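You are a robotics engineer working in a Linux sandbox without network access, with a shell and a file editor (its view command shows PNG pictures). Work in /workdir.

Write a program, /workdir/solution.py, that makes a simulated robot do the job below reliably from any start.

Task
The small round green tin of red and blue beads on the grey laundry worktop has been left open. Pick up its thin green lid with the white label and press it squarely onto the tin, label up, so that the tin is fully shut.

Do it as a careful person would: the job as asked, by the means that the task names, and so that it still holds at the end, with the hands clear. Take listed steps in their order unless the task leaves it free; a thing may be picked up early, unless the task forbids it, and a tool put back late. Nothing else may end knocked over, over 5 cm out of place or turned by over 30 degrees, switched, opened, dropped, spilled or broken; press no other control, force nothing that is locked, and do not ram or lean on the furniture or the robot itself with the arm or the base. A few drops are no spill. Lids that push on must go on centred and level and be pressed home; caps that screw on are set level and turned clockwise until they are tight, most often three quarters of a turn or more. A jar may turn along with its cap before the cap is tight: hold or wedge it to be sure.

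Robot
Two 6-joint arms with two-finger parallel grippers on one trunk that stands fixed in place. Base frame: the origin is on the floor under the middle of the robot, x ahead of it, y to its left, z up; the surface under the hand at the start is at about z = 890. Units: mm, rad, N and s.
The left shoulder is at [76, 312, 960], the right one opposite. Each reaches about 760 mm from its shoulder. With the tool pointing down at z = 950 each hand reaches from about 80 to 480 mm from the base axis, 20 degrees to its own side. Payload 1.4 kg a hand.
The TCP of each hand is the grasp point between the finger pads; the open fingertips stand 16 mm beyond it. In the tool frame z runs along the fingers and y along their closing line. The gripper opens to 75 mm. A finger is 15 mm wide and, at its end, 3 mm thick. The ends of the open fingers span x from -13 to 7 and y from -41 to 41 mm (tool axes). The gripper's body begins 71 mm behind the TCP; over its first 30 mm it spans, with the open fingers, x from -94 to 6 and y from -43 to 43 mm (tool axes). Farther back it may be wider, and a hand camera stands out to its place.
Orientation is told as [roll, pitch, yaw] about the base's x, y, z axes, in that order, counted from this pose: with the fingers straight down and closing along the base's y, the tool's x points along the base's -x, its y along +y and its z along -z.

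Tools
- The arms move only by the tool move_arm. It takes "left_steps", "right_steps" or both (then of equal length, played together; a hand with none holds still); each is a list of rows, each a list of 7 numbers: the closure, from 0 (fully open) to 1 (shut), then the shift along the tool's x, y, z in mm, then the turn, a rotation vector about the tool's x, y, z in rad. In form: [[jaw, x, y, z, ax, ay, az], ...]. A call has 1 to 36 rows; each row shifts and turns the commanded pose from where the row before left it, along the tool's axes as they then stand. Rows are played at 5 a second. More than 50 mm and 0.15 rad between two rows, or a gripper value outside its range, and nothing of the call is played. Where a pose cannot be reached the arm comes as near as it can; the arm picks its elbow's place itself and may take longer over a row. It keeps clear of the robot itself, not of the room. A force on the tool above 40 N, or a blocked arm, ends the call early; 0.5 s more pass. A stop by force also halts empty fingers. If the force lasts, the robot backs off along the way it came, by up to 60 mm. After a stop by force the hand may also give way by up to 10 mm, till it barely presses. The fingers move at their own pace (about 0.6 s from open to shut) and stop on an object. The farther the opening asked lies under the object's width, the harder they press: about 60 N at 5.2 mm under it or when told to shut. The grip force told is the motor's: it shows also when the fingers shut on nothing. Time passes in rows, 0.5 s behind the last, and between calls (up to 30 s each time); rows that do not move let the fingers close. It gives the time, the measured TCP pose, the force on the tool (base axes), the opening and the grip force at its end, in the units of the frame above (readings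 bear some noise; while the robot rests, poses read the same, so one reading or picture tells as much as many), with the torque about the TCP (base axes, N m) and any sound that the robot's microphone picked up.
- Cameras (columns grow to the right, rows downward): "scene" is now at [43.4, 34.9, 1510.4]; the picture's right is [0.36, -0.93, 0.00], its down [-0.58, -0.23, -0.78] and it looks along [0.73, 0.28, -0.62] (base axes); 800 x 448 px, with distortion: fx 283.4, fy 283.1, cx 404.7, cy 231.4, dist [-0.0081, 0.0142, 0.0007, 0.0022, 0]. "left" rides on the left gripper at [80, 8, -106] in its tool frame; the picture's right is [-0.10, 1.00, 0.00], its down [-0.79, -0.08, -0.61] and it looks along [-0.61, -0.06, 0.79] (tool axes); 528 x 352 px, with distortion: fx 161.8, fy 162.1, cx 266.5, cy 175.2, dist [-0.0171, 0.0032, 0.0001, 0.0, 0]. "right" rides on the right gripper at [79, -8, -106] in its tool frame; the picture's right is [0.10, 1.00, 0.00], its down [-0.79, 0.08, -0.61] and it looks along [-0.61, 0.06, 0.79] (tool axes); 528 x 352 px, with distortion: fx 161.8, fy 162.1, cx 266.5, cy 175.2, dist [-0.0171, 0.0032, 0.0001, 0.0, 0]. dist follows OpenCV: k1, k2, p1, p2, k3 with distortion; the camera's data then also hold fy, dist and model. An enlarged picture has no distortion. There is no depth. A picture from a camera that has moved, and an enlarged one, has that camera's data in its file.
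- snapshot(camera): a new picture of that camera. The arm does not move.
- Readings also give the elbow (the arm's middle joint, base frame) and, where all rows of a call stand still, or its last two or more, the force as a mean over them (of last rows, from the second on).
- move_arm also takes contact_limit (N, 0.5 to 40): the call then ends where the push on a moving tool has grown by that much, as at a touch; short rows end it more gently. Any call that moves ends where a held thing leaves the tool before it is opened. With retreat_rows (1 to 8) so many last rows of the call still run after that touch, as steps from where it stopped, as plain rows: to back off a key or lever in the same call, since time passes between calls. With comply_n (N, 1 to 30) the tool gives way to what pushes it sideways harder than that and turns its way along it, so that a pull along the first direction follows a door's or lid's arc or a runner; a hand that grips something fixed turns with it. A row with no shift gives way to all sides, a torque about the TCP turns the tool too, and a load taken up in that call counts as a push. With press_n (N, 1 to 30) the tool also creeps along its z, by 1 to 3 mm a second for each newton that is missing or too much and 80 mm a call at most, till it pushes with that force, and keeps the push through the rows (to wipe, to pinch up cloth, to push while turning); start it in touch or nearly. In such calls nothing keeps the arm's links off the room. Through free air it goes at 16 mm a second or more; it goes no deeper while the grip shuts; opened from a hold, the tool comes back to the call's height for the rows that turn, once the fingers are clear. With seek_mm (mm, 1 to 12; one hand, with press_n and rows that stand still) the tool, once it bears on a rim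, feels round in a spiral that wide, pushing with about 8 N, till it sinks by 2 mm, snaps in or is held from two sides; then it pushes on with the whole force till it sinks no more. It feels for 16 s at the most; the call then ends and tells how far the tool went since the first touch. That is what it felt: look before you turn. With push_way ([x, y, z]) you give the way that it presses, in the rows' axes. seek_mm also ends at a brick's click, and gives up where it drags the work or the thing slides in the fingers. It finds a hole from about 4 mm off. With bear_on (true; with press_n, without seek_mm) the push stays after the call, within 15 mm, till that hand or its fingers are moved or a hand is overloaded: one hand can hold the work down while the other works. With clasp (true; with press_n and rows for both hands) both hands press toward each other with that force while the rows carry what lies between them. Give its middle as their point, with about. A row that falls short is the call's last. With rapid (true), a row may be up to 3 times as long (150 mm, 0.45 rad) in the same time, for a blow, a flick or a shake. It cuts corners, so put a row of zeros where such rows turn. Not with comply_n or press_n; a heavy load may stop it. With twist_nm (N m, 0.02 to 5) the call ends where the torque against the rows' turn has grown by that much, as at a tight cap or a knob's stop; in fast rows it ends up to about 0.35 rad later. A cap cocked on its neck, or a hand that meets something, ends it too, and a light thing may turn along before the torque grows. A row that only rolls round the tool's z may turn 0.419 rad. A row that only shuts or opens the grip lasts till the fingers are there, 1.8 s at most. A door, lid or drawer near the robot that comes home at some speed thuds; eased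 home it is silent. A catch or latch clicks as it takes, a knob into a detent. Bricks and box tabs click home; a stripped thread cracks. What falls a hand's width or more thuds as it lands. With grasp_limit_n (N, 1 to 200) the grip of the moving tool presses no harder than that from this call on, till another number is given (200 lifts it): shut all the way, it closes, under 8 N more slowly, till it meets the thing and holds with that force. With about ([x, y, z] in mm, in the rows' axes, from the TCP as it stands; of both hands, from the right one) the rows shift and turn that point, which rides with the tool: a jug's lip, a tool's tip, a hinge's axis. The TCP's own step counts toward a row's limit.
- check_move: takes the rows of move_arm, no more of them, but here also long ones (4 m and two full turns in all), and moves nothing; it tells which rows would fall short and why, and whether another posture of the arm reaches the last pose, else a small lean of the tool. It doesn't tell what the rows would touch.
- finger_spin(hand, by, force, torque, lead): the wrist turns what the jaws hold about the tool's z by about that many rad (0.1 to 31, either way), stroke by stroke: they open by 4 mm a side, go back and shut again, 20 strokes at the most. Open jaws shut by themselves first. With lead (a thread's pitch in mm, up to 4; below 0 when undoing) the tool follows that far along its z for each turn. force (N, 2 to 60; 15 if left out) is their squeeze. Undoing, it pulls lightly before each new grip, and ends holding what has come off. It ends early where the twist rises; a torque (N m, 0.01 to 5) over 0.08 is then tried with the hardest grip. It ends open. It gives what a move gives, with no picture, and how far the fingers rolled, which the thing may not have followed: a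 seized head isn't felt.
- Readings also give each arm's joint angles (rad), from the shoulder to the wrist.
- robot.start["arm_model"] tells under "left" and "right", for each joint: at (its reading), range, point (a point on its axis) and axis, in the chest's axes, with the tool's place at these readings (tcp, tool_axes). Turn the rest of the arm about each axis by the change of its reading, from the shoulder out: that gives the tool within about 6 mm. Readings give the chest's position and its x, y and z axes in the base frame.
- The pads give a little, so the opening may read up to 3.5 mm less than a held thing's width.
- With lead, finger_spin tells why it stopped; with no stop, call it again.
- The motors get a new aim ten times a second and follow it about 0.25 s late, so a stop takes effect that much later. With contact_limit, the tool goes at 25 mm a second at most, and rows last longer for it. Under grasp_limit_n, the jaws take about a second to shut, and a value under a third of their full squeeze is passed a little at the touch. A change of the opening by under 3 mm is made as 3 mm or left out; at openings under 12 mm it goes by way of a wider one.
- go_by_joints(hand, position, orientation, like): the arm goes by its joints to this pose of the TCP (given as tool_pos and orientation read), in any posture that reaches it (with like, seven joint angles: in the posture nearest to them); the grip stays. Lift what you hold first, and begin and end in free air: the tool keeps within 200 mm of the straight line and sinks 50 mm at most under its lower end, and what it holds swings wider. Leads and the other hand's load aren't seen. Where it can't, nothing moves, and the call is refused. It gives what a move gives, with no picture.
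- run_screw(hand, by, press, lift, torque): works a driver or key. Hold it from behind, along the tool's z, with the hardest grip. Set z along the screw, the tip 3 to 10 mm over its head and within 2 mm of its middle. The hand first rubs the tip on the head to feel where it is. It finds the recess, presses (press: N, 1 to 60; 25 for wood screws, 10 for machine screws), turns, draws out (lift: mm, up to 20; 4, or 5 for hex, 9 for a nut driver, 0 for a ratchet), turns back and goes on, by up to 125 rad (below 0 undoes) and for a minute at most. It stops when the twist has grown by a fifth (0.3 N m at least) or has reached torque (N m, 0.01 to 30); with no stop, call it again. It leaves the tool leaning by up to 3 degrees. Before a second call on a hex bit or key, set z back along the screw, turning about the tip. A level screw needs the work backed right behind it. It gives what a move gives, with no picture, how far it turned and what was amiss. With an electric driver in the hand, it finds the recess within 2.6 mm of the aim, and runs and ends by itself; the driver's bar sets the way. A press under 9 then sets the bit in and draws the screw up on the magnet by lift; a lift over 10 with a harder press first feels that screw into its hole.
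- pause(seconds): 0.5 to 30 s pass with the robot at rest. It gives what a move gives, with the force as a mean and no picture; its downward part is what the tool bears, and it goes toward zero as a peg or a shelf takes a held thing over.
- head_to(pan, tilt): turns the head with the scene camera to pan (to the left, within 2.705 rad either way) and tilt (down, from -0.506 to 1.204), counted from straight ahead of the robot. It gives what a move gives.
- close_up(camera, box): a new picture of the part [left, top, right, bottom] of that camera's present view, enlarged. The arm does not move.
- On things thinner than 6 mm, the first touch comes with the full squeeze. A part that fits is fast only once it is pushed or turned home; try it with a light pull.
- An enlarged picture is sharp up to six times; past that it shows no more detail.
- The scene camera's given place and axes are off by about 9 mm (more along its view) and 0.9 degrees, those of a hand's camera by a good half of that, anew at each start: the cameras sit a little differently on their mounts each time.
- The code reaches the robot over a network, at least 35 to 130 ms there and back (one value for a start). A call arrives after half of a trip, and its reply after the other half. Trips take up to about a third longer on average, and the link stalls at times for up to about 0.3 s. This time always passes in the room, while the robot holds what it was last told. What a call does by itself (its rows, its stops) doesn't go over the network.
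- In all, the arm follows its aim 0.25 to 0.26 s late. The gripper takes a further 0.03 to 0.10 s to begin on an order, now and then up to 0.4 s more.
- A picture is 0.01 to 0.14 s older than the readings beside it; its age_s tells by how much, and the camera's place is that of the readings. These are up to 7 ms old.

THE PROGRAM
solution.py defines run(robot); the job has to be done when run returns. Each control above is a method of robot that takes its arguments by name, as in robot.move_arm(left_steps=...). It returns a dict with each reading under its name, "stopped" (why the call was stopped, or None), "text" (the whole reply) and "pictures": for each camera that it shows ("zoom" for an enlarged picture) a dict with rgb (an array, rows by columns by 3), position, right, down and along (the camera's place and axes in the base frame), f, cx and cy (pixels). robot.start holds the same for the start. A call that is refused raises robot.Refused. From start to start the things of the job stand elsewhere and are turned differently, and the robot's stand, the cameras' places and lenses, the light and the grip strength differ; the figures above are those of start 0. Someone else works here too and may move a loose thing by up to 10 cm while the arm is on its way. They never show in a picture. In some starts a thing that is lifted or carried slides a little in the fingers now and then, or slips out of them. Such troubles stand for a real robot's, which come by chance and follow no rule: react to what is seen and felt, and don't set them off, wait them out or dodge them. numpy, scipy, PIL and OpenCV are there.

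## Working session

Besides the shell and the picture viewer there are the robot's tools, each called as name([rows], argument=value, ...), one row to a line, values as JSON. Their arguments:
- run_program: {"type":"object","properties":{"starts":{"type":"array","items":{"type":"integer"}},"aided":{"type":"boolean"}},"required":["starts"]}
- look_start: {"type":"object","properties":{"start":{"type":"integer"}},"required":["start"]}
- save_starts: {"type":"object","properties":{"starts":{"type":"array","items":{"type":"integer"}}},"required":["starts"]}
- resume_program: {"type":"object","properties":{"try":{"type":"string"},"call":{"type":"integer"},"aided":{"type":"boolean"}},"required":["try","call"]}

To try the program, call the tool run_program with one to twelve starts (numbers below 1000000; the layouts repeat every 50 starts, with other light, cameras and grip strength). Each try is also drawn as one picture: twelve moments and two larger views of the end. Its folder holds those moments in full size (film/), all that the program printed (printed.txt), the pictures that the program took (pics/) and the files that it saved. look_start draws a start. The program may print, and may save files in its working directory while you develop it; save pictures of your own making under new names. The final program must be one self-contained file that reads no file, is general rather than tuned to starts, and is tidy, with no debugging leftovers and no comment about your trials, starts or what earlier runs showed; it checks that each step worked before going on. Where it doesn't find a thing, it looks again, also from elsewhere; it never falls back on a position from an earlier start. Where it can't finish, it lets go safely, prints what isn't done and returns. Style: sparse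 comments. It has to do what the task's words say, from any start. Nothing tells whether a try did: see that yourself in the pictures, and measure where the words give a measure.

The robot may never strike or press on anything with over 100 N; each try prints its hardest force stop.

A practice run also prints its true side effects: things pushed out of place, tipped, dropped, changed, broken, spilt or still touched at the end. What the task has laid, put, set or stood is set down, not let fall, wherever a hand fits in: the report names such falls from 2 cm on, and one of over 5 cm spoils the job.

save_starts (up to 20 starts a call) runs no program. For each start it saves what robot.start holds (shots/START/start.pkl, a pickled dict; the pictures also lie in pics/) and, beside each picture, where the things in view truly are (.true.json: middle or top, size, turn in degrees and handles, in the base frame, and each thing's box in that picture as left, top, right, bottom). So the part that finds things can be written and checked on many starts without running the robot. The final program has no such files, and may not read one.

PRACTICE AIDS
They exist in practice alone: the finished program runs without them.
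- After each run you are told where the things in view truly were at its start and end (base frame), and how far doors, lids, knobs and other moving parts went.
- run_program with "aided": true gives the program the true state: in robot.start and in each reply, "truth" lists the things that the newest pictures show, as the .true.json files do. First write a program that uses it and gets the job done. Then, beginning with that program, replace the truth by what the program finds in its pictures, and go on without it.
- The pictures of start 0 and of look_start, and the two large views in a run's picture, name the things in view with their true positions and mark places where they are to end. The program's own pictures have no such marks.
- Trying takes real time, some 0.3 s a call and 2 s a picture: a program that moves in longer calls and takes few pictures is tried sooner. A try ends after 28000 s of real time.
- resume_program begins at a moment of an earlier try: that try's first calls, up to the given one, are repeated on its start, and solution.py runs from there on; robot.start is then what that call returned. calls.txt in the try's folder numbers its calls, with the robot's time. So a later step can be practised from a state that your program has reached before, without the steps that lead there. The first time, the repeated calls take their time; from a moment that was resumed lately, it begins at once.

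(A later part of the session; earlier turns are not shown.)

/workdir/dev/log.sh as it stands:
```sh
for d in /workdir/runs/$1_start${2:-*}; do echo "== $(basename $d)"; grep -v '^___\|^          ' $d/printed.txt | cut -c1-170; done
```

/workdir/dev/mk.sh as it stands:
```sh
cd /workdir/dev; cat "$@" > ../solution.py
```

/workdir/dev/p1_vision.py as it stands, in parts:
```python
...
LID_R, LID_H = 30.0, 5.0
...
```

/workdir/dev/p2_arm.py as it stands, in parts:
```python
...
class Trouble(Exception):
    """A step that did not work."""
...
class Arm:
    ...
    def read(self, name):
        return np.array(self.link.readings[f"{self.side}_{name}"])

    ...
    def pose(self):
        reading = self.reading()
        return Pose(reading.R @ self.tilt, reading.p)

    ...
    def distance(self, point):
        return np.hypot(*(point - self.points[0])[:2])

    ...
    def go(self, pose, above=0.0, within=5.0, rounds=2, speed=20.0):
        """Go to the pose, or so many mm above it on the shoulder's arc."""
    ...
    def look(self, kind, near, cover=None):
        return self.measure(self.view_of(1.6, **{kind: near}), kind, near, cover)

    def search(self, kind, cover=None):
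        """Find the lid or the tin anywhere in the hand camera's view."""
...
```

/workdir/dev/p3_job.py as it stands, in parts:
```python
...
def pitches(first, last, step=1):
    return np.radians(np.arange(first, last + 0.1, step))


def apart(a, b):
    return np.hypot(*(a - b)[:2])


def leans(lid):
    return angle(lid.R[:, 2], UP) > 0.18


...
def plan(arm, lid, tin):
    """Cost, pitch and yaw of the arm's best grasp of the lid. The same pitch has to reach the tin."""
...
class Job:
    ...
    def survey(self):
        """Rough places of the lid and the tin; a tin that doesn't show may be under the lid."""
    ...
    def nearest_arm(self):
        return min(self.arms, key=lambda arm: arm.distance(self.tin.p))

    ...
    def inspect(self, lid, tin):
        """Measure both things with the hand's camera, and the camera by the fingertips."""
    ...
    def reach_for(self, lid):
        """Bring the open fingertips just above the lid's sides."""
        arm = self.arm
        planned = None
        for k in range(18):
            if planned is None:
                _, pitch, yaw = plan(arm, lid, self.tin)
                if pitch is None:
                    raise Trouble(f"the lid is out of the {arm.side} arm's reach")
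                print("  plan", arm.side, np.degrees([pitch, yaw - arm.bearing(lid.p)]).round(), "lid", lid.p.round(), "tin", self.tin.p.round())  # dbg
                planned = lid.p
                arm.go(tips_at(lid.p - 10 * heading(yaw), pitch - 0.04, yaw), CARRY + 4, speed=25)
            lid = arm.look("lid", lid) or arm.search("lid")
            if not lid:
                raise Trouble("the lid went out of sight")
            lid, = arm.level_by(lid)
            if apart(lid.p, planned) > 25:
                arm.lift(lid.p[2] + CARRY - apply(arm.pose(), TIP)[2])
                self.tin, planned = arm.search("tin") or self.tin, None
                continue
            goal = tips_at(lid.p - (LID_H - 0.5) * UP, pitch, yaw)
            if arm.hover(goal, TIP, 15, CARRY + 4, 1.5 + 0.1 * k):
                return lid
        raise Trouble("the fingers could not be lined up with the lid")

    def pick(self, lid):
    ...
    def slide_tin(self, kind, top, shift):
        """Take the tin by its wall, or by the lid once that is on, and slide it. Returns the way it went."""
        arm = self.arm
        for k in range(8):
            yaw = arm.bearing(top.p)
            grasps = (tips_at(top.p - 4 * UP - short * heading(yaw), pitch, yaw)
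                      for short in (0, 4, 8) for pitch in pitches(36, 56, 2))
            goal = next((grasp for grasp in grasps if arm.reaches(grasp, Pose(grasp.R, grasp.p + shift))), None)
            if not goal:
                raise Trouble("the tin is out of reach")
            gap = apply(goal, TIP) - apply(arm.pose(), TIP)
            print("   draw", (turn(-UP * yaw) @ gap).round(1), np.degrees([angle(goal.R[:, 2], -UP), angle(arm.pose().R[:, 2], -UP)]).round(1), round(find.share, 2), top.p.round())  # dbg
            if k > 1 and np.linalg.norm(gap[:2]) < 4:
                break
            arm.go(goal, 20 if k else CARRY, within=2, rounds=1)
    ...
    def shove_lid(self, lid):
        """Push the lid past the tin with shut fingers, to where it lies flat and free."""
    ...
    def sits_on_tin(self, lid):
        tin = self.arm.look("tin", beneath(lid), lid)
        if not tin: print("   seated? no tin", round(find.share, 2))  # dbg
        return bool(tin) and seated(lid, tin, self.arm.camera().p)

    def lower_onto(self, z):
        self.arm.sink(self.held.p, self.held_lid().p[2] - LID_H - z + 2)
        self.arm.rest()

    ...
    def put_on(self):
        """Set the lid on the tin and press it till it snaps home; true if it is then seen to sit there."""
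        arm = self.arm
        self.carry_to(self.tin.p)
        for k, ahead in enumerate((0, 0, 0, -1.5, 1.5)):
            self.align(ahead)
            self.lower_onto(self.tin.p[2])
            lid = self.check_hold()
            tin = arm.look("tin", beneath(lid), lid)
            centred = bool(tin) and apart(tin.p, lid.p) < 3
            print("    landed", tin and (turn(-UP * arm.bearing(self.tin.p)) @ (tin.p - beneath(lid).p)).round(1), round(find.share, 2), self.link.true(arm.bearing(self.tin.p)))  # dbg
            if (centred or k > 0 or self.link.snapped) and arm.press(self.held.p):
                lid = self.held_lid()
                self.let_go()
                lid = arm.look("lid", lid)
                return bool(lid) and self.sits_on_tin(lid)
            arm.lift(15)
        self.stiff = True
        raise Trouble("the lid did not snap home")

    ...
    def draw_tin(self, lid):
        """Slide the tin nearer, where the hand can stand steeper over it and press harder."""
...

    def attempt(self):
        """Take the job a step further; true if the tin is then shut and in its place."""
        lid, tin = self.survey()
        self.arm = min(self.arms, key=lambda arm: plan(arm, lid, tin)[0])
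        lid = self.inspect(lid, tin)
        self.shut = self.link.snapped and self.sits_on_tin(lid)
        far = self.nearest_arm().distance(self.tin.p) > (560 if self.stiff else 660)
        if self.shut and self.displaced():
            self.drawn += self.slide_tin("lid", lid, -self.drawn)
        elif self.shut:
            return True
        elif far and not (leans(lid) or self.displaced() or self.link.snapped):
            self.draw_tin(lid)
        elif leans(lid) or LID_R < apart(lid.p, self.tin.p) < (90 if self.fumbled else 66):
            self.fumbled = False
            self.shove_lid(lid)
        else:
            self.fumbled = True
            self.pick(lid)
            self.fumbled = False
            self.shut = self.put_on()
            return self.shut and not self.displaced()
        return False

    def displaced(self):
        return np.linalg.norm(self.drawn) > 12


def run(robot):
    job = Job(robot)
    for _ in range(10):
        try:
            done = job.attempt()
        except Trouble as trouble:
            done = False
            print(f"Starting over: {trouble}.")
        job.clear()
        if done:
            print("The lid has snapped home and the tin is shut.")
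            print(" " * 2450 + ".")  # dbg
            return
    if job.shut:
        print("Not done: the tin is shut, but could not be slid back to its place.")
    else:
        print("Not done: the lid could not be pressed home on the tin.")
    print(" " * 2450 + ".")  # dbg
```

run_program(starts=[6,8,19,13,18], aided=true)

```text
start 6: the program ran to its end; ended at 113 s after 98 calls; force stops 0; side effects: none; picture: runs/048_start6/film.png
truly, at the start (base frame, mm): small notions tin middle [649.0, 17.0, 899.0], turned 102.0 degrees; washing machine power button middle [354.0, -300.0, 760.0], slid to -0.0 (shut 0.0, open 2.0); washing machine start button middle [354.0, -405.0, 760.0], slid to -0.0 (shut 0.0, open 2.0); washing machine program dial middle [346.0, -145.0, 776.0], turned to -0.0 degrees (shut 0.0, open 315.0); thimble middle [567.0, -250.0, 900.0], turned 90.0 degrees; sock middle [597.0, 345.0, 895.0], its own corners (two of the hem, then the upper outer ends) [[749.0, 463.0, 899.0], [547.0, 420.0, 892.0], [482.0, 182.0, 893.0], [561.0, 168.0, 894.0]], the middle of its top edge [626.0, 388.0, 892.0], 100% lying open; washing machine soap drawer middle [437.0, 36.0, 770.0], slid to 0.0 (shut 0.0, open 200.0); notions tin lid middle [520.0, 20.0, 892.0], turned 90.0 degrees; right laundry door middle [377.0, 425.0, 476.0], turned to 0.0 degrees (shut 0.0, open 90.0)
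truly, at the end (base frame, mm): small notions tin middle [629.0, -21.0, 899.0], turned 102.0 degrees; thimble middle [567.0, -250.0, 900.0], turned 90.0 degrees; sock middle [597.0, 345.0, 895.0], its own corners (two of the hem, then the upper outer ends) [[749.0, 463.0, 899.0], [547.0, 420.0, 892.0], [482.0, 182.0, 893.0], [561.0, 168.0, 894.0]], the middle of its top edge [626.0, 388.0, 892.0], 100% lying open; washing machine power button middle [354.0, -300.0, 760.0], slid to -0.0 (shut 0.0, open 2.0); washing machine start button middle [354.0, -405.0, 760.0], slid to -0.0 (shut 0.0, open 2.0); washing machine program dial middle [346.0, -145.0, 776.0], turned to -0.0 degrees (shut 0.0, open 315.0); washing machine soap drawer middle [437.0, 36.0, 770.0], slid to 0.0 (shut 0.0, open 200.0); notions tin lid middle [629.0, -21.0, 911.0], turned 81.0 degrees
truly, parts that move: washing machine power button slides from 0 (shut) to 2 (open) mm: -0 at the start, -0 to -0 on the way, -0 at the end; washing machine start button slides from 0 (shut) to 2 (open) mm: -0 at the start, -0 to -0 on the way, -0 at the end; washing machine program dial turns from 0 (shut) to 315 (open) degrees: -0 at the start, -0 to -0 on the way, -0 at the end; washing machine soap drawer slides from 0 (shut) to 200 (open) mm: 0 at the start, 0 to 0 on the way, 0 at the end; right laundry door turns from 0 (shut) to 90 (open) degrees: 0 at the start, 0 to 0 on the way, 0 at the end; washer water valve turns from 0 (shut) to 90 (open) degrees: 0 at the start, 0 to 0 on the way, 0 at the end
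1
The lid has snapped home and the tin is shut.
                                                                                                                                                                                                                                                                                                                                                                                                                                                                                                                                                                                                                                                                                                                                                                                                                                                                                                                                                                                                                                                                                                                                                                                                                                                                                                                                                                                                                                                                                                                                                                                                                                                                                                                                                                                                                                                                                                                                                                                                                                                                                                                                                                                                                                                                                                                                                                                                                                                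                                                                                                  .

start 8: the program ran to its end; ended at 128 s after 117 calls; force stops 0; side effects: none; picture: runs/048_start8/film.png
truly, at the start (base frame, mm): small notions tin middle [604.0, 41.0, 899.0], turned 58.0 degrees; washing machine start button middle [354.0, -355.0, 760.0], slid to -0.0 (shut 0.0, open 2.0); washing machine power button middle [354.0, -250.0, 760.0], slid to -0.0 (shut 0.0, open 2.0); washing machine program dial middle [346.0, -95.0, 776.0], turned to -0.0 degrees (shut 0.0, open 315.0); washing machine soap drawer middle [437.0, 86.0, 770.0], slid to 0.0 (shut 0.0, open 200.0); thimble middle [567.0, -200.0, 900.0], turned 90.0 degrees; sock middle [597.0, 395.0, 895.0], its own corners (two of the hem, then the upper outer ends) [[749.0, 513.0, 899.0], [547.0, 470.0, 892.0], [482.0, 232.0, 893.0], [561.0, 218.0, 894.0]], the middle of its top edge [626.0, 438.0, 892.0], 100% lying open; notions tin lid middle [520.0, 70.0, 892.0], turned 90.0 degrees; right laundry door middle [377.0, 475.0, 476.0], turned to 0.0 degrees (shut 0.0, open 90.0)
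truly, at the end (base frame, mm): small notions tin middle [641.0, -10.0, 899.0], turned 57.0 degrees; sock middle [597.0, 395.0, 895.0], its own corners (two of the hem, then the upper outer ends) [[749.0, 513.0, 899.0], [547.0, 470.0, 892.0], [482.0, 232.0, 893.0], [561.0, 218.0, 894.0]], the middle of its top edge [626.0, 438.0, 892.0], 100% lying open; thimble middle [567.0, -200.0, 900.0], turned 90.0 degrees; washing machine start button middle [354.0, -355.0, 760.0], slid to -0.0 (shut 0.0, open 2.0); washing machine power button middle [354.0, -250.0, 760.0], slid to -0.0 (shut 0.0, open 2.0); washing machine program dial middle [346.0, -95.0, 776.0], turned to -0.0 degrees (shut 0.0, open 315.0); washing machine soap drawer middle [437.0, 86.0, 770.0], slid to 0.0 (shut 0.0, open 200.0)
truly, parts that move: washing machine start button slides from 0 (shut) to 2 (open) mm: -0 at the start, -0 to -0 on the way, -0 at the end; washing machine power button slides from 0 (shut) to 2 (open) mm: -0 at the start, -0 to -0 on the way, -0 at the end; washing machine program dial turns from 0 (shut) to 315 (open) degrees: -0 at the start, -0 to -0 on the way, -0 at the end; washing machine soap drawer slides from 0 (shut) to 200 (open) mm: 0 at the start, 0 to 0 on the way, 0 at the end; right laundry door turns from 0 (shut) to 90 (open) degrees: 0 at the start, 0 to 0 on the way, 0 at the end; washer water valve turns from 0 (shut) to 90 (open) degrees: 0 at the start, 0 to 0 on the way, 0 at the end
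8
The lid has snapped home and the tin is shut.
                                                                                                                                                                                                                                                                                                                                                                                                                                                                                                                                                                                                                                                                                                                                                                                                                                                                                                                                                                                                                                                                                                                                                                                                                                                                                                                                                                                                                                                                                                                                                                                                                                                                                                                                                                                                                                                                                                                                                                                                                                                                                                                                                                                                                                                                                                                                                                                                                                                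                                                                                                  .

start 19: the program ran to its end; ended at 179 s after 162 calls; force stops 0; side effects: none; picture: runs/048_start19/film.png
truly, at the start (base frame, mm): small notions tin middle [656.0, -87.0, 899.0], turned 92.0 degrees; washing machine start button middle [454.0, -305.0, 760.0], slid to -0.0 (shut 0.0, open 2.0); washing machine power button middle [454.0, -200.0, 760.0], slid to -0.0 (shut 0.0, open 2.0); washing machine soap drawer middle [537.0, 136.0, 770.0], slid to 0.0 (shut 0.0, open 200.0); washing machine program dial middle [446.0, -45.0, 776.0], turned to -0.0 degrees (shut 0.0, open 315.0); notions tin lid middle [620.0, 120.0, 892.0], turned 90.0 degrees; thimble middle [667.0, -150.0, 900.0], turned 90.0 degrees; sock middle [697.0, 445.0, 895.0], its own corners (two of the hem, then the upper outer ends) [[849.0, 563.0, 899.0], [647.0, 520.0, 892.0], [582.0, 282.0, 893.0], [661.0, 268.0, 894.0]], the middle of its top edge [726.0, 488.0, 892.0], 100% lying open
truly, at the end (base frame, mm): small notions tin middle [663.0, -92.0, 899.0], turned 95.0 degrees; washing machine start button middle [454.0, -305.0, 760.0], slid to -0.0 (shut 0.0, open 2.0); washing machine power button middle [454.0, -200.0, 760.0], slid to -0.0 (shut 0.0, open 2.0); sock middle [697.0, 445.0, 895.0], its own corners (two of the hem, then the upper outer ends) [[849.0, 563.0, 899.0], [647.0, 520.0, 892.0], [582.0, 282.0, 893.0], [661.0, 268.0, 894.0]], the middle of its top edge [726.0, 488.0, 892.0], 100% lying open; washing machine soap drawer middle [537.0, 136.0, 770.0], slid to 0.0 (shut 0.0, open 200.0); thimble middle [667.0, -150.0, 900.0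], turned 90.0 degrees; washing machine program dial middle [446.0, -45.0, 776.0], turned to -0.0 degrees (shut 0.0, open 315.0); notions tin lid middle [663.0, -92.0, 911.0], turned 63.0 degrees
truly, parts that move: washing machine start button slides from 0 (shut) to 2 (open) mm: -0 at the start, -0 to -0 on the way, -0 at the end; washing machine power button slides from 0 (shut) to 2 (open) mm: -0 at the start, -0 to -0 on the way, -0 at the end; washing machine soap drawer slides from 0 (shut) to 200 (open) mm: 0 at the start, 0 to 0 on the way, 0 at the end; washing machine program dial turns from 0 (shut) to 315 (open) degrees: -0 at the start, -0 to -0 on the way, -0 at the end; washer water valve turns from 0 (shut) to 90 (open) degrees: 0 at the start, 0 to 0 on the way, 0 at the end
2
The lid has snapped home and the tin is shut.
                                                                                                                                                                                                                                                                                                                                                                                                                                                                                                                                                                                                                                                                                                                                                                                                                                                                                                                                                                                                                                                                                                                                                                                                                                                                                                                                                                                                                                                                                                                                                                                                        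                                                                                                                                                                                                                                                                                                                                                                                                                                                                                                                                                                                                                                                                                                                                                                                                                                                                                                                                          .

start 13: the program ran to its end; ended at 316 s after 261 calls; force stops 0; side effects: tin beads was pushed out of place; picture: runs/048_start13/film.png
truly, at the start (base frame, mm): small notions tin middle [641.0, -37.0, 899.0], turned 71.0 degrees; washing machine power button middle [404.0, -350.0, 760.0], slid to -0.0 (shut 0.0, open 2.0); washing machine program dial middle [396.0, -195.0, 776.0], turned to -0.0 degrees (shut 0.0, open 315.0); washing machine start button middle [404.0, -455.0, 760.0], slid to -0.0 (shut 0.0, open 2.0); thimble middle [617.0, -300.0, 900.0], turned 90.0 degrees; sock middle [647.0, 295.0, 895.0], its own corners (two of the hem, then the upper outer ends) [[799.0, 413.0, 899.0], [597.0, 370.0, 892.0], [532.0, 132.0, 893.0], [611.0, 118.0, 894.0]], the middle of its top edge [676.0, 338.0, 892.0], 100% lying open; washing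 machine soap drawer middle [487.0, -14.0, 770.0], slid to 0.0 (shut 0.0, open 200.0); notions tin lid middle [570.0, -30.0, 892.0], turned 90.0 degrees; right laundry door middle [427.0, 375.0, 476.0], turned to 0.0 degrees (shut 0.0, open 90.0)
truly, at the end (base frame, mm): small notions tin middle [706.0, -70.0, 899.0], turned 48.0 degrees; washing machine power button middle [404.0, -350.0, 760.0], slid to -0.0 (shut 0.0, open 2.0); thimble middle [617.0, -300.0, 900.0], turned 90.0 degrees; washing machine program dial middle [396.0, -195.0, 776.0], turned to -0.0 degrees (shut 0.0, open 315.0); washing machine start button middle [404.0, -455.0, 760.0], slid to -0.0 (shut 0.0, open 2.0); sock middle [647.0, 295.0, 895.0], its own corners (two of the hem, then the upper outer ends) [[799.0, 413.0, 899.0], [597.0, 370.0, 892.0], [532.0, 132.0, 893.0], [611.0, 118.0, 894.0]], the middle of its top edge [676.0, 338.0, 892.0], 100% lying open; washing machine soap drawer middle [487.0, -14.0, 770.0], slid to 0.0 (shut 0.0, open 200.0)
truly, parts that move: washing machine power button slides from 0 (shut) to 2 (open) mm: -0 at the start, -0 to -0 on the way, -0 at the end; washing machine program dial turns from 0 (shut) to 315 (open) degrees: -0 at the start, -0 to -0 on the way, -0 at the end; washing machine start button slides from 0 (shut) to 2 (open) mm: -0 at the start, -0 to -0 on the way, -0 at the end; washing machine soap drawer slides from 0 (shut) to 200 (open) mm: 0 at the start, 0 to 0 on the way, 0 at the end; right laundry door turns from 0 (shut) to 90 (open) degrees: 0 at the start, 0 to 0 on the way, 0 at the end; washer water valve turns from 0 (shut) to 90 (open) degrees: 0 at the start, 0 to 0 on the way, 0 at the end
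5
The lid has snapped home and the tin is shut.
                                                                                                                                                                                                                                                                                                                                                                                                                                                                                                                                                                                                                                                                                                                                                                                                                                                                                                                                                                                                                                                                                                                                                                                                                                                                                                                                                                                                                                                                                                                                                                                                                                                                                                                                                                                                                                                                                                                                                                                                                                                                                                                                                                                                                                                                                                                                                                                                                                                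                                                                                                  .

start 18: the program ran to its end; ended at 118 s after 95 calls; force stops 0; side effects: none; picture: runs/048_start18/film.png
truly, at the start (base frame, mm): small notions tin middle [656.0, -198.0, 899.0], turned 50.0 degrees; sock middle [547.0, 295.0, 895.0], its own corners (two of the hem, then the upper outer ends) [[699.0, 413.0, 899.0], [497.0, 370.0, 892.0], [432.0, 132.0, 893.0], [511.0, 118.0, 894.0]], the middle of its top edge [576.0, 338.0, 892.0], 100% lying open; washing machine start button middle [304.0, -455.0, 760.0], slid to -0.0 (shut 0.0, open 2.0); washing machine power button middle [304.0, -350.0, 760.0], slid to -0.0 (shut 0.0, open 2.0); thimble middle [517.0, -300.0, 900.0], turned 90.0 degrees; washing machine program dial middle [296.0, -195.0, 776.0], turned to -0.0 degrees (shut 0.0, open 315.0); notions tin lid middle [470.0, -30.0, 892.0], turned 90.0 degrees; washing machine soap drawer middle [387.0, -14.0, 770.0], slid to 0.0 (shut 0.0, open 200.0)
truly, at the end (base frame, mm): small notions tin middle [679.0, -192.0, 899.0], turned 54.0 degrees; thimble middle [517.0, -300.0, 900.0], turned 90.0 degrees; sock middle [547.0, 295.0, 895.0], its own corners (two of the hem, then the upper outer ends) [[699.0, 413.0, 899.0], [497.0, 370.0, 892.0], [432.0, 132.0, 893.0], [511.0, 118.0, 894.0]], the middle of its top edge [576.0, 338.0, 892.0], 100% lying open; washing machine power button middle [304.0, -350.0, 760.0], slid to -0.0 (shut 0.0, open 2.0); washing machine program dial middle [296.0, -195.0, 776.0], turned to -0.0 degrees (shut 0.0, open 315.0); washing machine start button middle [304.0, -455.0, 760.0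], slid to -0.0 (shut 0.0, open 2.0); notions tin lid middle [679.0, -192.0, 911.0], turned 67.0 degrees; washing machine soap drawer middle [387.0, -14.0, 770.0], slid to 0.0 (shut 0.0, open 200.0)
truly, parts that move: washing machine start button slides from 0 (shut) to 2 (open) mm: -0 at the start, -0 to -0 on the way, -0 at the end; washing machine power button slides from 0 (shut) to 2 (open) mm: -0 at the start, -0 to -0 on the way, -0 at the end; washing machine program dial turns from 0 (shut) to 315 (open) degrees: -0 at the start, -0 to -0 on the way, -0 at the end; washing machine soap drawer slides from 0 (shut) to 200 (open) mm: 0 at the start, 0 to 0 on the way, 0 at the end; washer water valve turns from 0 (shut) to 90 (open) degrees: 0 at the start, 0 to 0 on the way, 0 at the end
6
The lid has snapped home and the tin is shut.
                                                                                                                                                                                                                                                                                                                                                                                                                                                                                                                                                                                                                                                                                                                                                                                                                                                                                                                                                                                                                                                                                                                                                                                                                                                                                                                                                                                                                                                                                                                                                                                                     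                                                                                                                                                                                                                                                                                                                                                                                                                                                                                                                                                                                                                                                                                                                                                                                                                                                                                                                                             .
```

```bash
cd /workdir/dev; for s in 6 8 19 13 18; do sh log.sh 048 $s | grep -v "hover\|down tip\|hold tip\|mount" | cut -c1-150; done
```

```text
== 048_start6
  scene lid [507.  27. 895.] 1.0 0.87
  scene tin [637.  25. 908.] 0.0 0.93
   draw [203.2   5.2 -58.5] [56.  11.3] 0.93 [643.  -2. 911.]
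   draw [-46.3 -24.  -22.7] [44.  58.3] 0.54 [591.  -1. 921.]
   draw [ -2.2  -4.5 -16.9] [46.  46.1] 0.52 [589.  -6. 921.]
   draw [ -2.4  -1.2 -17.7] [44.  47.6] 0.78 [588.  -6. 921.]
   tin held 53.8 [ 2.3  0.7 -6.2]
   drawn [ 38.5 -19.5   0.7]
DROP pushed to 700
  scene lid [507.  27. 895.] 1.0 0.87
  scene tin [619. -13. 908.] 0.0 0.93
  plan right [46.  0.] lid [523.  19. 896.] tin [634. -23. 909.]
   lean 0.0 pitch 46.3 tin [634. -17. 906.]
    landed [ 0.1  0.  -1.5] 0.75 TRUE [ 0.   0.  -1.5]
      press 17 lead [ 0.    0.13  0.08  0.25 -0.01  0.  ] dq [ 1  3 -1  1  3 -3] False
   # 99.5 heard: snap
      press 22 lead [ 0.    0.17  0.11  0.32 -0.01  0.  ] dq [-1 -1  7 -1  1 -4] True
   seated? along 0.7 side 0.1 w -0.2 tilt 0.2 0.81
The lid has snapped home and the tin is shut.
== 048_start8
  scene tin [630.  36. 909.] 1.0 0.92
  scene lid [539.  67. 896.] 1.0 0.89
   draw [139.6 -23.7 -62.4] [56.  13.5] 0.89 [602.  39. 908.]
   draw [  2.1  -0.9 -43.8] [56.  59.4] 0.93 [602.  39. 908.]
   draw [ -7.3   2.  -39.4] [54.  60.3] 0.92 [602.  39. 908.]
   draw [ -2.5  -0.7 -34.5] [54.  57.3] 0.92 [602.  39. 908.]
   draw [ -2.5  -0.7 -34.5] [52.  57.3] 0.93 [602.  39. 908.]
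   draw [ -2.    1.3 -36.3] [52.  55.7] 0.94 [602.  39. 908.]
   draw [ -1.9   1.3 -36.3] [50.  55.6] 0.92 [602.  39. 908.]
   draw [ -2.1  -1.  -35.5] [50.  53.6] 0.92 [602.  39. 908.]
   draw [ -2.1  -1.  -35.5] [50.  53.6] 0.92 [602.  39. 908.]
   draw [ -2.1  -1.  -35.5] [48.  53.6] 0.92 [602.  39. 908.]
  scene tin [670. -17. 909.] 1.0 0.93
  scene lid [539.  66. 896.] 1.0 0.9
  plan right [48.  0.] lid [519.  74. 894.] tin [644.  -1. 908.]
   lean 0.0 pitch 48.4 tin [644.  -7. 908.]
    landed [ 0.  -0.1 -1.4] 0.68 TRUE [ 0.   0.  -1.5]
      press 17 lead [ 0.    0.14  0.09  0.26 -0.    0.  ] dq [ 0 -2  1  0  0 -1] False
   # 114.4 heard: snap
      press 22 lead [ 0.    0.17  0.11  0.32 -0.    0.  ] dq [ 0 -1 -6 13  0 -1] True
   seated? along 1.6 side 0.1 w -0.4 tilt 0.6 0.78
The lid has snapped home and the tin is shut.
== 048_start19
  scene tin [676. -94. 908.] 1.0 0.93
  scene lid [643. 117. 895.] 1.0 0.9
   draw [ 189.1 -157.7  -61.6] [56.  14.9] 0.91 [656. -98. 908.]
   draw [-53.6   5.7 -52.3] [44.  59.8] 0.7 [ 597. -115.  902.]
   draw [-0.4 -0.4 -6.1] [44.  44.5] 0.88 [ 596. -117.  903.]
   tin held 54.0 [ 0.9  0.9 -4.2]
   drawn [67.6 23.9  1.1]
DROP pushed to 700
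  scene tin [ 680. -100.  908.] 1.0 0.94
  scene lid [643. 117. 895.] 1.0 0.89
  plan left [34.  0.] lid [618. 115. 897.] tin [649. -99. 911.]
Starting over: a pose is out of the left arm's reach.
   seated? no tin 0.0
  set down at [532.  -3. 901.]
  scene tin [ 680. -100.  908.] 1.0 0.94
  scene lid [550.  -3. 895.] 1.0 0.89
  plan right [45.  0.] lid [535.  -3. 894.] tin [662. -98. 907.]
   lean 0.0 pitch 45.6 tin [664. -90. 904.]
    landed [ 0.1  0.1 -1.4] 0.71 TRUE [ 0.   0.  -1.5]
   # 164.6 heard: snap
      press 17 lead [ 0.    0.13  0.08  0.25 -0.   -0.  ] dq [0 0 1 2 1 1] True
   seated? along 1.0 side 0.1 w -0.2 tilt 0.3 0.92
The lid has snapped home and the tin is shut.
== 048_start13
  scene lid [586. -29. 895.] 0.0 0.86
  scene tin [657. -36. 908.] 1.0 0.89
   draw [181.1 -52.4 -60. ] [56.  12.8] 0.83 [644. -44. 909.]
   draw [ -1.7 -43.1 -45.6] [56.  60.1] 0.84 [666. -83. 913.]
   draw [  1.1   0.5 -19. ] [56.  57.9] 0.52 [669. -82. 912.]
   tin held 0.6 [-10.1  -3.4  -5.4]
Starting over: the tin is not in the fingers.
  scene lid [586. -29. 895.] 0.0 0.86
  scene tin [704. -75. 908.] 1.0 0.91
   draw [228.5 -58.8 -74.5] [48.  14.9] 0.66 [687. -78. 910.]
   draw [ -3.    0.8 -31.8] [50.  51.5] 0.64 [688. -74. 913.]
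   draw [ 1.6  1.7 -8.8] [50.  49.7] 0.78 [689. -73. 914.]
   tin held 55.0 [-3.  -1.8 -4.7]
   drawn [-34.3 -12.4  -0.1]
  scene lid [586. -29. 895.] 0.0 0.86
  scene tin [676. -86. 908.] 0.0 0.91
  plan right [44.  0.] lid [571. -28. 897.] tin [661. -86. 909.]
   lean 0.0 pitch 44.0 tin [660. -84. 912.]
    landed [-0.1  0.  -1.6] 0.67 TRUE [-0.9  0.3 -1.5]
   # 149.7 heard: snap
      press 17 lead [ 0.    0.13  0.09  0.26  0.   -0.  ] dq [ 4 -7  8  5  1 -2] True
   seated? along 1.2 side 0.1 w -0.3 tilt 0.4 0.92
  scene lid [698. -89. 895.] 0.0 0.88
  scene lid [698. -89. 895.] 0.0 0.88
   seated? along 2.6 side -0.2 w -0.3 tilt 0.2 0.94
   draw [200.6  13.4 -71.8] [52. 14.] 0.94 [662. -85. 914.]
   draw [  0.3   1.5 -30.9] [52.  54.7] 0.88 [661. -81. 918.]
   draw [  0.   -0.7 -16.7] [52.  53.6] 0.82 [661. -82. 918.]
   tin held 58.9 [ 1.2  1.  -4.7]
   drawn [34.5 12.1  0.4]
  scene lid [735. -75. 895.] 0.0 0.88
  scene lid [735. -75. 895.] 0.0 0.89
   seated? along 7.9 side 0.0 w -0.6 tilt 0.2 0.97
  plan right [52.  0.] lid [697. -69. 914.] tin [704. -66. 904.]
   on already [ 0.5  0.2 -0.1] TRUE [ 0.   0.  -0.5]
    landed [ 1.1 -0.1 -0.2] 0.61 TRUE [ 0.9 -0.3 -0.5]
      press 17 lead [ 0.    0.14  0.09  0.31 -0.   -0.  ] dq [ 2 -7 13  5 -3 -2] True
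   seated? along 0.7 side -0.1 w -0.1 tilt 0.1 0.85
The lid has snapped home and the tin is shut.
== 048_start18
  scene tin [ 671. -195.  908.] 1.0 0.92
  scene lid [483. -24. 895.] 1.0 0.84
   draw [ 206.1 -202.6  -62.4] [56.  15.5] 0.93 [ 653. -209.  907.]
   draw [  8.6  -0.6 -43.5] [56.  59.5] 0.83 [ 653. -209.  907.]
   draw [ -1.3   7.6 -38.2] [56.  59.3] 0.89 [ 661. -201.  902.]
   draw [ -3.    4.5 -20.8] [56.  58.1] 0.75 [ 660. -197.  902.]
   draw [ -1.9  -0.8 -19.5] [56.  57.7] 0.68 [ 660. -197.  903.]
   tin held 0.6 [-7.7 -1.2 -2.8]
Starting over: the tin is not in the fingers.
  scene tin [ 695. -190.  908.] 1.0 0.93
  scene lid [483. -24. 895.] 1.0 0.85
  plan right [44.  0.] lid [471. -34. 894.] tin [ 678. -200.  907.]
   lean 0.0 pitch 43.9 tin [ 682. -192.  904.]
    landed [ 0.1  0.1 -1.5] 0.71 TRUE [-1.   0.2 -1.5]
   # 101.8 heard: snap
      press 17 lead [ 0.    0.13  0.08  0.23  0.01 -0.  ] dq [-2 -7 13 -5 -2 -4] True
   seated? along 0.7 side -0.0 w -0.1 tilt 0.1 0.86
The lid has snapped home and the tin is shut.
```

```bash
cd /workdir/dev; python - <<'E'
s=open('p3_job.py').read()
s=s.replace("for short in (0, 4, 8) for pitch in pitches(36, 56, 2))","for short in (0, 3) for pitch in pitches(36, 56, 2))")
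s=s.replace('''        """Set the lid on the tin and press it till it snaps home; true if it is then seen to sit there."""''','''        """Set the lid on the tin, press it till it snaps home and let go. Returns the lid's pose."""''')
s=s.replace('''                lid = arm.look("lid", lid)
                return bool(lid) and self.sits_on_tin(lid)
''','''                return self.check_shut(arm.look("lid", lid))
''')
s=s.replace('''    def lower_onto(self, z):''','''    def check_shut(self, lid):
        self.shut = bool(lid) and self.sits_on_tin(lid)
        if not self.shut:
            raise Trouble("the lid is not seen to sit squarely on the tin")
        return lid

    def lower_onto(self, z):''')
a=s.index('    def attempt(self):'); b=s.index('def run(robot):')
s=s[:a]+'''    def displaced(self):
        return np.linalg.norm(self.drawn) > 12

    def make_ready(self, lid):
        """Draw a far tin nearer, or free a lid that lies too close to it; true if there was no need."""
        far = self.nearest_arm().distance(self.tin.p) > (560 if self.stiff else 660)
        if far and not (leans(lid) or self.displaced() or self.link.snapped):
            self.draw_tin(lid)
        elif leans(lid) or LID_R < apart(lid.p, self.tin.p) < (90 if self.fumbled else 66):
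            self.fumbled = False
            self.shove_lid(lid)
        else:
            return True
        return False

    def attempt(self):
        """One go at the job; true if the tin is then shut and in its place."""
        lid, tin = self.survey()
        self.arm = min(self.arms, key=lambda arm: plan(arm, lid, tin)[0])
        lid = self.inspect(lid, tin)
        self.shut = self.link.snapped and self.sits_on_tin(lid)
        if not self.shut:
            if not self.make_ready(lid):
                return False
            self.fumbled = True
            self.pick(lid)
            self.fumbled = False
            lid = self.put_on()
        if self.displaced():
            self.drawn += self.slide_tin("lid", lid, -self.drawn)
            self.check_shut(self.arm.search("lid"))
        return not self.displaced()


'''+s[b:]
open('p3_job.py','w').write(s)
E
cat > x15.py <<'E'


_init = Job.__init__
def init(self, robot):
    _init(self, robot)
    self.stiff = True
Job.__init__ = init
E
sh mk.sh p1_vision.py p2_arm.py p3_job.py x15.py
```

```text
(no output)
```

run_program(starts=[6,8,19,13,18,11], aided=true)

```text
start 6: the program ran to its end; ended at 433 s after 571 calls; force stops 0; side effects: none; picture: runs/049_start6/film.png
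truly, at the start (base frame, mm): small notions tin middle [649.0, 17.0, 899.0], turned 102.0 degrees; washing machine power button middle [354.0, -300.0, 760.0], slid to -0.0 (shut 0.0, open 2.0); washing machine start button middle [354.0, -405.0, 760.0], slid to -0.0 (shut 0.0, open 2.0); washing machine program dial middle [346.0, -145.0, 776.0], turned to -0.0 degrees (shut 0.0, open 315.0); thimble middle [567.0, -250.0, 900.0], turned 90.0 degrees; sock middle [597.0, 345.0, 895.0], its own corners (two of the hem, then the upper outer ends) [[749.0, 463.0, 899.0], [547.0, 420.0, 892.0], [482.0, 182.0, 893.0], [561.0, 168.0, 894.0]], the middle of its top edge [626.0, 388.0, 892.0], 100% lying open; washing machine soap drawer middle [437.0, 36.0, 770.0], slid to 0.0 (shut 0.0, open 200.0); notions tin lid middle [520.0, 20.0, 892.0], turned 90.0 degrees; right laundry door middle [377.0, 425.0, 476.0], turned to 0.0 degrees (shut 0.0, open 90.0)
truly, at the end (base frame, mm): small notions tin middle [725.0, 1.0, 899.0], turned 100.0 degrees; thimble middle [567.0, -250.0, 900.0], turned 90.0 degrees; sock middle [597.0, 345.0, 895.0], its own corners (two of the hem, then the upper outer ends) [[749.0, 463.0, 899.0], [547.0, 420.0, 892.0], [482.0, 182.0, 893.0], [561.0, 168.0, 894.0]], the middle of its top edge [626.0, 388.0, 892.0], 100% lying open; washing machine power button middle [354.0, -300.0, 760.0], slid to -0.0 (shut 0.0, open 2.0); washing machine start button middle [354.0, -405.0, 760.0], slid to -0.0 (shut 0.0, open 2.0); washing machine program dial middle [346.0, -145.0, 776.0], turned to -0.0 degrees (shut 0.0, open 315.0); notions tin lid middle [520.0, 20.0, 892.0], turned 90.0 degrees; washing machine soap drawer middle [437.0, 36.0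, 770.0], slid to 0.0 (shut 0.0, open 200.0)
truly, parts that move: washing machine power button slides from 0 (shut) to 2 (open) mm: -0 at the start, -0 to -0 on the way, -0 at the end; washing machine start button slides from 0 (shut) to 2 (open) mm: -0 at the start, -0 to -0 on the way, -0 at the end; washing machine program dial turns from 0 (shut) to 315 (open) degrees: -0 at the start, -0 to -0 on the way, -0 at the end; washing machine soap drawer slides from 0 (shut) to 200 (open) mm: 0 at the start, 0 to 0 on the way, 0 at the end; right laundry door turns from 0 (shut) to 90 (open) degrees: 0 at the start, 0 to 0 on the way, 0 at the end; washer water valve turns from 0 (shut) to 90 (open) degrees: 0 at the start, 0 to 0 on the way, 0 at the end
: the lid could not be pressed home on the tin.
                                                                                                                                                                                                                                                                                                                                                                                                                                                                                                                                                                                                                                                                                                                                                                                                                                                                                                                                                                                                                                                                                                                                                                                                                                                                                                                                                                                                                                                                                                                                                                                                                                                 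                                                                                                                                                                                                                                                                                                                                                                                                                                                                                                                                                                                                                                                                                                                                                                                                                                                                                                 .

start 8: the program ran to its end; ended at 187 s after 150 calls; force stops 0; side effects: none; picture: runs/049_start8/film.png
truly, at the start (base frame, mm): small notions tin middle [604.0, 41.0, 899.0], turned 58.0 degrees; washing machine start button middle [354.0, -355.0, 760.0], slid to -0.0 (shut 0.0, open 2.0); washing machine power button middle [354.0, -250.0, 760.0], slid to -0.0 (shut 0.0, open 2.0); washing machine program dial middle [346.0, -95.0, 776.0], turned to -0.0 degrees (shut 0.0, open 315.0); washing machine soap drawer middle [437.0, 86.0, 770.0], slid to 0.0 (shut 0.0, open 200.0); thimble middle [567.0, -200.0, 900.0], turned 90.0 degrees; sock middle [597.0, 395.0, 895.0], its own corners (two of the hem, then the upper outer ends) [[749.0, 513.0, 899.0], [547.0, 470.0, 892.0], [482.0, 232.0, 893.0], [561.0, 218.0, 894.0]], the middle of its top edge [626.0, 438.0, 892.0], 100%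 lying open; notions tin lid middle [520.0, 70.0, 892.0], turned 90.0 degrees; right laundry door middle [377.0, 475.0, 476.0], turned to 0.0 degrees (shut 0.0, open 90.0)
truly, at the end (base frame, mm): small notions tin middle [589.0, -52.0, 899.0], turned 59.0 degrees; sock middle [597.0, 395.0, 895.0], its own corners (two of the hem, then the upper outer ends) [[749.0, 513.0, 899.0], [547.0, 470.0, 892.0], [482.0, 232.0, 893.0], [561.0, 218.0, 894.0]], the middle of its top edge [626.0, 438.0, 892.0], 100% lying open; thimble middle [567.0, -200.0, 900.0], turned 90.0 degrees; washing machine start button middle [354.0, -355.0, 760.0], slid to -0.0 (shut 0.0, open 2.0); washing machine power button middle [354.0, -250.0, 760.0], slid to -0.0 (shut 0.0, open 2.0); washing machine program dial middle [346.0, -95.0, 776.0], turned to -0.0 degrees (shut 0.0, open 315.0); washing machine soap drawer middle [437.0, 86.0, 770.0], slid to 0.0 (shut 0.0, open 200.0); notions tin lid middle [589.0, -52.0, 911.0], turned 76.0 degrees
truly, parts that move: washing machine start button slides from 0 (shut) to 2 (open) mm: -0 at the start, -0 to -0 on the way, -0 at the end; washing machine power button slides from 0 (shut) to 2 (open) mm: -0 at the start, -0 to -0 on the way, -0 at the end; washing machine program dial turns from 0 (shut) to 315 (open) degrees: -0 at the start, -0 to -0 on the way, -0 at the end; washing machine soap drawer slides from 0 (shut) to 200 (open) mm: 0 at the start, 0 to 0 on the way, 0 at the end; right laundry door turns from 0 (shut) to 90 (open) degrees: 0 at the start, 0 to 0 on the way, 0 at the end; washer water valve turns from 0 (shut) to 90 (open) degrees: 0 at the start, 0 to 0 on the way, 0 at the end
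6
The lid has snapped home and the tin is shut.
                                                                                                                                                                                                                                                                                                                                                                                                                                                                                                                                                                                                                                                                                                                                                                                                                                                                                                                                                                                                                                                                                                                                                                                                                                                                                                                                                                                                                                                                                                                                                                                                                                                                                                                                                                                                                                                                                                                                                                                                                                                                                                                                                                                                                                                                                                                                                                                                                                                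                                                                                                  .

start 19: the program ran to its end; ended at 233 s after 194 calls; force stops 0; side effects: none; picture: runs/049_start19/film.png
truly, at the start (base frame, mm): small notions tin middle [656.0, -87.0, 899.0], turned 92.0 degrees; washing machine start button middle [454.0, -305.0, 760.0], slid to -0.0 (shut 0.0, open 2.0); washing machine power button middle [454.0, -200.0, 760.0], slid to -0.0 (shut 0.0, open 2.0); washing machine soap drawer middle [537.0, 136.0, 770.0], slid to 0.0 (shut 0.0, open 200.0); washing machine program dial middle [446.0, -45.0, 776.0], turned to -0.0 degrees (shut 0.0, open 315.0); notions tin lid middle [620.0, 120.0, 892.0], turned 90.0 degrees; thimble middle [667.0, -150.0, 900.0], turned 90.0 degrees; sock middle [697.0, 445.0, 895.0], its own corners (two of the hem, then the upper outer ends) [[849.0, 563.0, 899.0], [647.0, 520.0, 892.0], [582.0, 282.0, 893.0], [661.0, 268.0, 894.0]], the middle of its top edge [726.0, 488.0, 892.0], 100% lying open
truly, at the end (base frame, mm): small notions tin middle [660.0, -89.0, 899.0], turned 93.0 degrees; washing machine start button middle [454.0, -305.0, 760.0], slid to -0.0 (shut 0.0, open 2.0); washing machine power button middle [454.0, -200.0, 760.0], slid to -0.0 (shut 0.0, open 2.0); sock middle [697.0, 445.0, 895.0], its own corners (two of the hem, then the upper outer ends) [[849.0, 563.0, 899.0], [647.0, 520.0, 892.0], [582.0, 282.0, 893.0], [661.0, 268.0, 894.0]], the middle of its top edge [726.0, 488.0, 892.0], 100% lying open; thimble middle [667.0, -150.0, 900.0], turned 90.0 degrees; washing machine soap drawer middle [537.0, 136.0, 770.0], slid to 0.0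 (shut 0.0, open 200.0); washing machine program dial middle [446.0, -45.0, 776.0], turned to -0.0 degrees (shut 0.0, open 315.0); notions tin lid middle [660.0, -89.0, 911.0], turned 70.0 degrees
truly, parts that move: washing machine start button slides from 0 (shut) to 2 (open) mm: -0 at the start, -0 to -0 on the way, -0 at the end; washing machine power button slides from 0 (shut) to 2 (open) mm: -0 at the start, -0 to -0 on the way, -0 at the end; washing machine soap drawer slides from 0 (shut) to 200 (open) mm: 0 at the start, 0 to 0 on the way, 0 at the end; washing machine program dial turns from 0 (shut) to 315 (open) degrees: -0 at the start, -0 to -0 on the way, -0 at the end; washer water valve turns from 0 (shut) to 90 (open) degrees: 0 at the start, 0 to 0 on the way, 0 at the end
2
The lid has snapped home and the tin is shut.
                                                                                                                                                                                                                                                                                                                                                                                                                                                                                                                                                                                                                                                                                                                                                                                                                                                                                                                                                                                                                                                                                                                                                                                                                                                                                                                                                                                                                                                                                                                                                                                                       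                                                                                                                                                                                                                                                                                                                                                                                                                                                                                                                                                                                                                                                                                                                                                                                                                                                                                                                                           .

start 13: the program ran to its end; ended at 179 s after 142 calls; force stops 0; side effects: none; picture: runs/049_start13/film.png
truly, at the start (base frame, mm): small notions tin middle [641.0, -37.0, 899.0], turned 71.0 degrees; washing machine power button middle [404.0, -350.0, 760.0], slid to -0.0 (shut 0.0, open 2.0); washing machine program dial middle [396.0, -195.0, 776.0], turned to -0.0 degrees (shut 0.0, open 315.0); washing machine start button middle [404.0, -455.0, 760.0], slid to -0.0 (shut 0.0, open 2.0); thimble middle [617.0, -300.0, 900.0], turned 90.0 degrees; sock middle [647.0, 295.0, 895.0], its own corners (two of the hem, then the upper outer ends) [[799.0, 413.0, 899.0], [597.0, 370.0, 892.0], [532.0, 132.0, 893.0], [611.0, 118.0, 894.0]], the middle of its top edge [676.0, 338.0, 892.0], 100% lying open; washing machine soap drawer middle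 [487.0, -14.0, 770.0], slid to 0.0 (shut 0.0, open 200.0); notions tin lid middle [570.0, -30.0, 892.0], turned 90.0 degrees; right laundry door middle [427.0, 375.0, 476.0], turned to 0.0 degrees (shut 0.0, open 90.0)
truly, at the end (base frame, mm): small notions tin middle [642.0, -37.0, 899.0], turned 71.0 degrees; washing machine power button middle [404.0, -350.0, 760.0], slid to -0.0 (shut 0.0, open 2.0); thimble middle [617.0, -300.0, 900.0], turned 90.0 degrees; washing machine program dial middle [396.0, -195.0, 776.0], turned to -0.0 degrees (shut 0.0, open 315.0); washing machine start button middle [404.0, -455.0, 760.0], slid to -0.0 (shut 0.0, open 2.0); sock middle [647.0, 295.0, 895.0], its own corners (two of the hem, then the upper outer ends) [[799.0, 413.0, 899.0], [597.0, 370.0, 892.0], [532.0, 132.0, 893.0], [611.0, 118.0, 894.0]], the middle of its top edge [676.0, 338.0, 892.0], 100% lying open; washing machine soap drawer middle [487.0, -14.0, 770.0], slid to 0.0 (shut 0.0, open 200.0); notions tin lid middle [642.0, -37.0, 911.0], turned 87.0 degrees; right laundry door middle [427.0, 375.0, 476.0], turned to 0.0 degrees (shut 0.0, open 90.0)
truly, parts that move: washing machine power button slides from 0 (shut) to 2 (open) mm: -0 at the start, -0 to -0 on the way, -0 at the end; washing machine program dial turns from 0 (shut) to 315 (open) degrees: -0 at the start, -0 to -0 on the way, -0 at the end; washing machine start button slides from 0 (shut) to 2 (open) mm: -0 at the start, -0 to -0 on the way, -0 at the end; washing machine soap drawer slides from 0 (shut) to 200 (open) mm: 0 at the start, 0 to 0 on the way, 0 at the end; right laundry door turns from 0 (shut) to 90 (open) degrees: 0 at the start, 0 to 0 on the way, 0 at the end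; washer water valve turns from 0 (shut) to 90 (open) degrees: 0 at the start, 0 to 0 on the way, 0 at the end
1
The lid has snapped home and the tin is shut.
                                                                                                                                                                                                                                                                                                                                                                                                                                                                                                                                                                                                                                                                                                                                                                                                                                                                                                                                                                                                                                                                                                                                                                                                                                                                                                                                                                                                                                                                                                                                                                                                                                                                                                                                                                                                                                                                                                                                                                                                                                                                                                                                                                                                                                                                                                                                 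                                                                                                                                                                                                                 .

start 18: the program ran to its end; ended at 132 s after 116 calls; force stops 0; side effects: none; picture: runs/049_start18/film.png
truly, at the start (base frame, mm): small notions tin middle [656.0, -198.0, 899.0], turned 50.0 degrees; sock middle [547.0, 295.0, 895.0], its own corners (two of the hem, then the upper outer ends) [[699.0, 413.0, 899.0], [497.0, 370.0, 892.0], [432.0, 132.0, 893.0], [511.0, 118.0, 894.0]], the middle of its top edge [576.0, 338.0, 892.0], 100% lying open; washing machine start button middle [304.0, -455.0, 760.0], slid to -0.0 (shut 0.0, open 2.0); washing machine power button middle [304.0, -350.0, 760.0], slid to -0.0 (shut 0.0, open 2.0); thimble middle [517.0, -300.0, 900.0], turned 90.0 degrees; washing machine program dial middle [296.0, -195.0, 776.0], turned to -0.0 degrees (shut 0.0, open 315.0); notions tin lid middle [470.0, -30.0, 892.0], turned 90.0 degrees; washing machine soap drawer middle [387.0, -14.0, 770.0], slid to 0.0 (shut 0.0, open 200.0)
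truly, at the end (base frame, mm): small notions tin middle [659.0, -196.0, 899.0], turned 44.0 degrees; thimble middle [517.0, -300.0, 900.0], turned 90.0 degrees; sock middle [547.0, 295.0, 895.0], its own corners (two of the hem, then the upper outer ends) [[699.0, 413.0, 899.0], [497.0, 370.0, 892.0], [432.0, 132.0, 893.0], [511.0, 118.0, 894.0]], the middle of its top edge [576.0, 338.0, 892.0], 100% lying open; washing machine power button middle [304.0, -350.0, 760.0], slid to -0.0 (shut 0.0, open 2.0); washing machine program dial middle [296.0, -195.0, 776.0], turned to -0.0 degrees (shut 0.0, open 315.0); washing machine start button middle [304.0, -455.0, 760.0], slid to -0.0 (shut 0.0, open 2.0); notions tin lid middle [659.0, -196.0, 911.0], turned 63.0 degrees; washing machine soap drawer middle [387.0, -14.0, 770.0], slid to 0.0 (shut 0.0, open 200.0)
truly, parts that move: washing machine start button slides from 0 (shut) to 2 (open) mm: -0 at the start, -0 to -0 on the way, -0 at the end; washing machine power button slides from 0 (shut) to 2 (open) mm: -0 at the start, -0 to -0 on the way, -0 at the end; washing machine program dial turns from 0 (shut) to 315 (open) degrees: -0 at the start, -0 to -0 on the way, -0 at the end; washing machine soap drawer slides from 0 (shut) to 200 (open) mm: 0 at the start, 0 to 0 on the way, 0 at the end; washer water valve turns from 0 (shut) to 90 (open) degrees: 0 at the start, 0 to 0 on the way, 0 at the end
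2
The lid has snapped home and the tin is shut.
                                                                                                                                                                                                                                                                                                                                                                                                                                                                                                                                                                                                                                                                                                                                                                                                                                                                                                                                                                                                                                                                                                                                                                                                                                                                                                                                                                                                                                                                                                                                                                                                                                                                                                                                                                                                                                                                                                                                                                                                                                                                                                                                                                                                                                                                                                                                                                                                                                                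                                                                                                  .

start 11: the program ran to its end; ended at 135 s after 118 calls; force stops 0; side effects: none; picture: runs/049_start11/film.png
truly, at the start (base frame, mm): small notions tin middle [626.0, 26.0, 899.0], turned -41.0 degrees; thimble middle [517.0, -200.0, 900.0], turned 90.0 degrees; sock middle [547.0, 395.0, 895.0], its own corners (two of the hem, then the upper outer ends) [[699.0, 513.0, 899.0], [497.0, 470.0, 892.0], [432.0, 232.0, 893.0], [511.0, 218.0, 894.0]], the middle of its top edge [576.0, 438.0, 892.0], 100% lying open; notions tin lid middle [470.0, 70.0, 892.0], turned 90.0 degrees; washing machine power button middle [304.0, -250.0, 760.0], slid to -0.0 (shut 0.0, open 2.0); washing machine start button middle [304.0, -355.0, 760.0], slid to -0.0 (shut 0.0, open 2.0); washing machine soap drawer middle [387.0, 86.0, 770.0], slid to 0.0 (shut 0.0, open 200.0); laundry capsule middle [795.0, -183.0, 898.0], turned 151.0 degrees; laundry capsule middle [793.0, -122.0, 899.0], turned 131.0 degrees; washing machine program dial middle [296.0, -95.0, 776.0], turned to -0.0 degrees (shut 0.0, open 315.0); laundry capsule middle [800.0, -57.0, 898.0], turned 111.0 degrees; laundry capsule middle [793.0, 0.0, 899.0], turned 90.0 degrees
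truly, at the end (base frame, mm): small notions tin middle [597.0, -29.0, 899.0], turned -40.0 degrees; sock middle [547.0, 395.0, 895.0], its own corners (two of the hem, then the upper outer ends) [[699.0, 513.0, 899.0], [497.0, 470.0, 892.0], [432.0, 232.0, 893.0], [511.0, 218.0, 894.0]], the middle of its top edge [576.0, 438.0, 892.0], 100% lying open; thimble middle [517.0, -200.0, 900.0], turned 90.0 degrees; washing machine start button middle [304.0, -355.0, 760.0], slid to -0.0 (shut 0.0, open 2.0); washing machine power button middle [304.0, -250.0, 760.0], slid to -0.0 (shut 0.0, open 2.0); washing machine program dial middle [296.0, -95.0, 776.0], turned to -0.0 degrees (shut 0.0, open 315.0); washing machine soap drawer middle [387.0, 86.0, 770.0], slid to 0.0 (shut 0.0, open 200.0); notions tin lid middle [597.0, -29.0, 911.0], turned 81.0 degrees
truly, parts that move: washing machine power button slides from 0 (shut) to 2 (open) mm: -0 at the start, -0 to -0 on the way, -0 at the end; washing machine start button slides from 0 (shut) to 2 (open) mm: -0 at the start, -0 to -0 on the way, -0 at the end; washing machine soap drawer slides from 0 (shut) to 200 (open) mm: 0 at the start, 0 to 0 on the way, 0 at the end; washing machine program dial turns from 0 (shut) to 315 (open) degrees: -0 at the start, -0 to -0 on the way, -0 at the end; washer water valve turns from 0 (shut) to 90 (open) degrees: 0 at the start, 0 to 0 on the way, 0 at the end
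3
The lid has snapped home and the tin is shut.
                                                                                                                                                                                                                                                                                                                                                                                                                                                                                                                                                                                                                                                                                                                                                                                                                                                                                                                                                                                                                                                                                                                                                                                                                                                                                                                                                                                                                                                                                                                                                                                                                                                                                                                                                                                                                                                                                                                                                                                                                                                                                                                                                                                                                                                                                                                                                                                                                                                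                                                                                                  .
```

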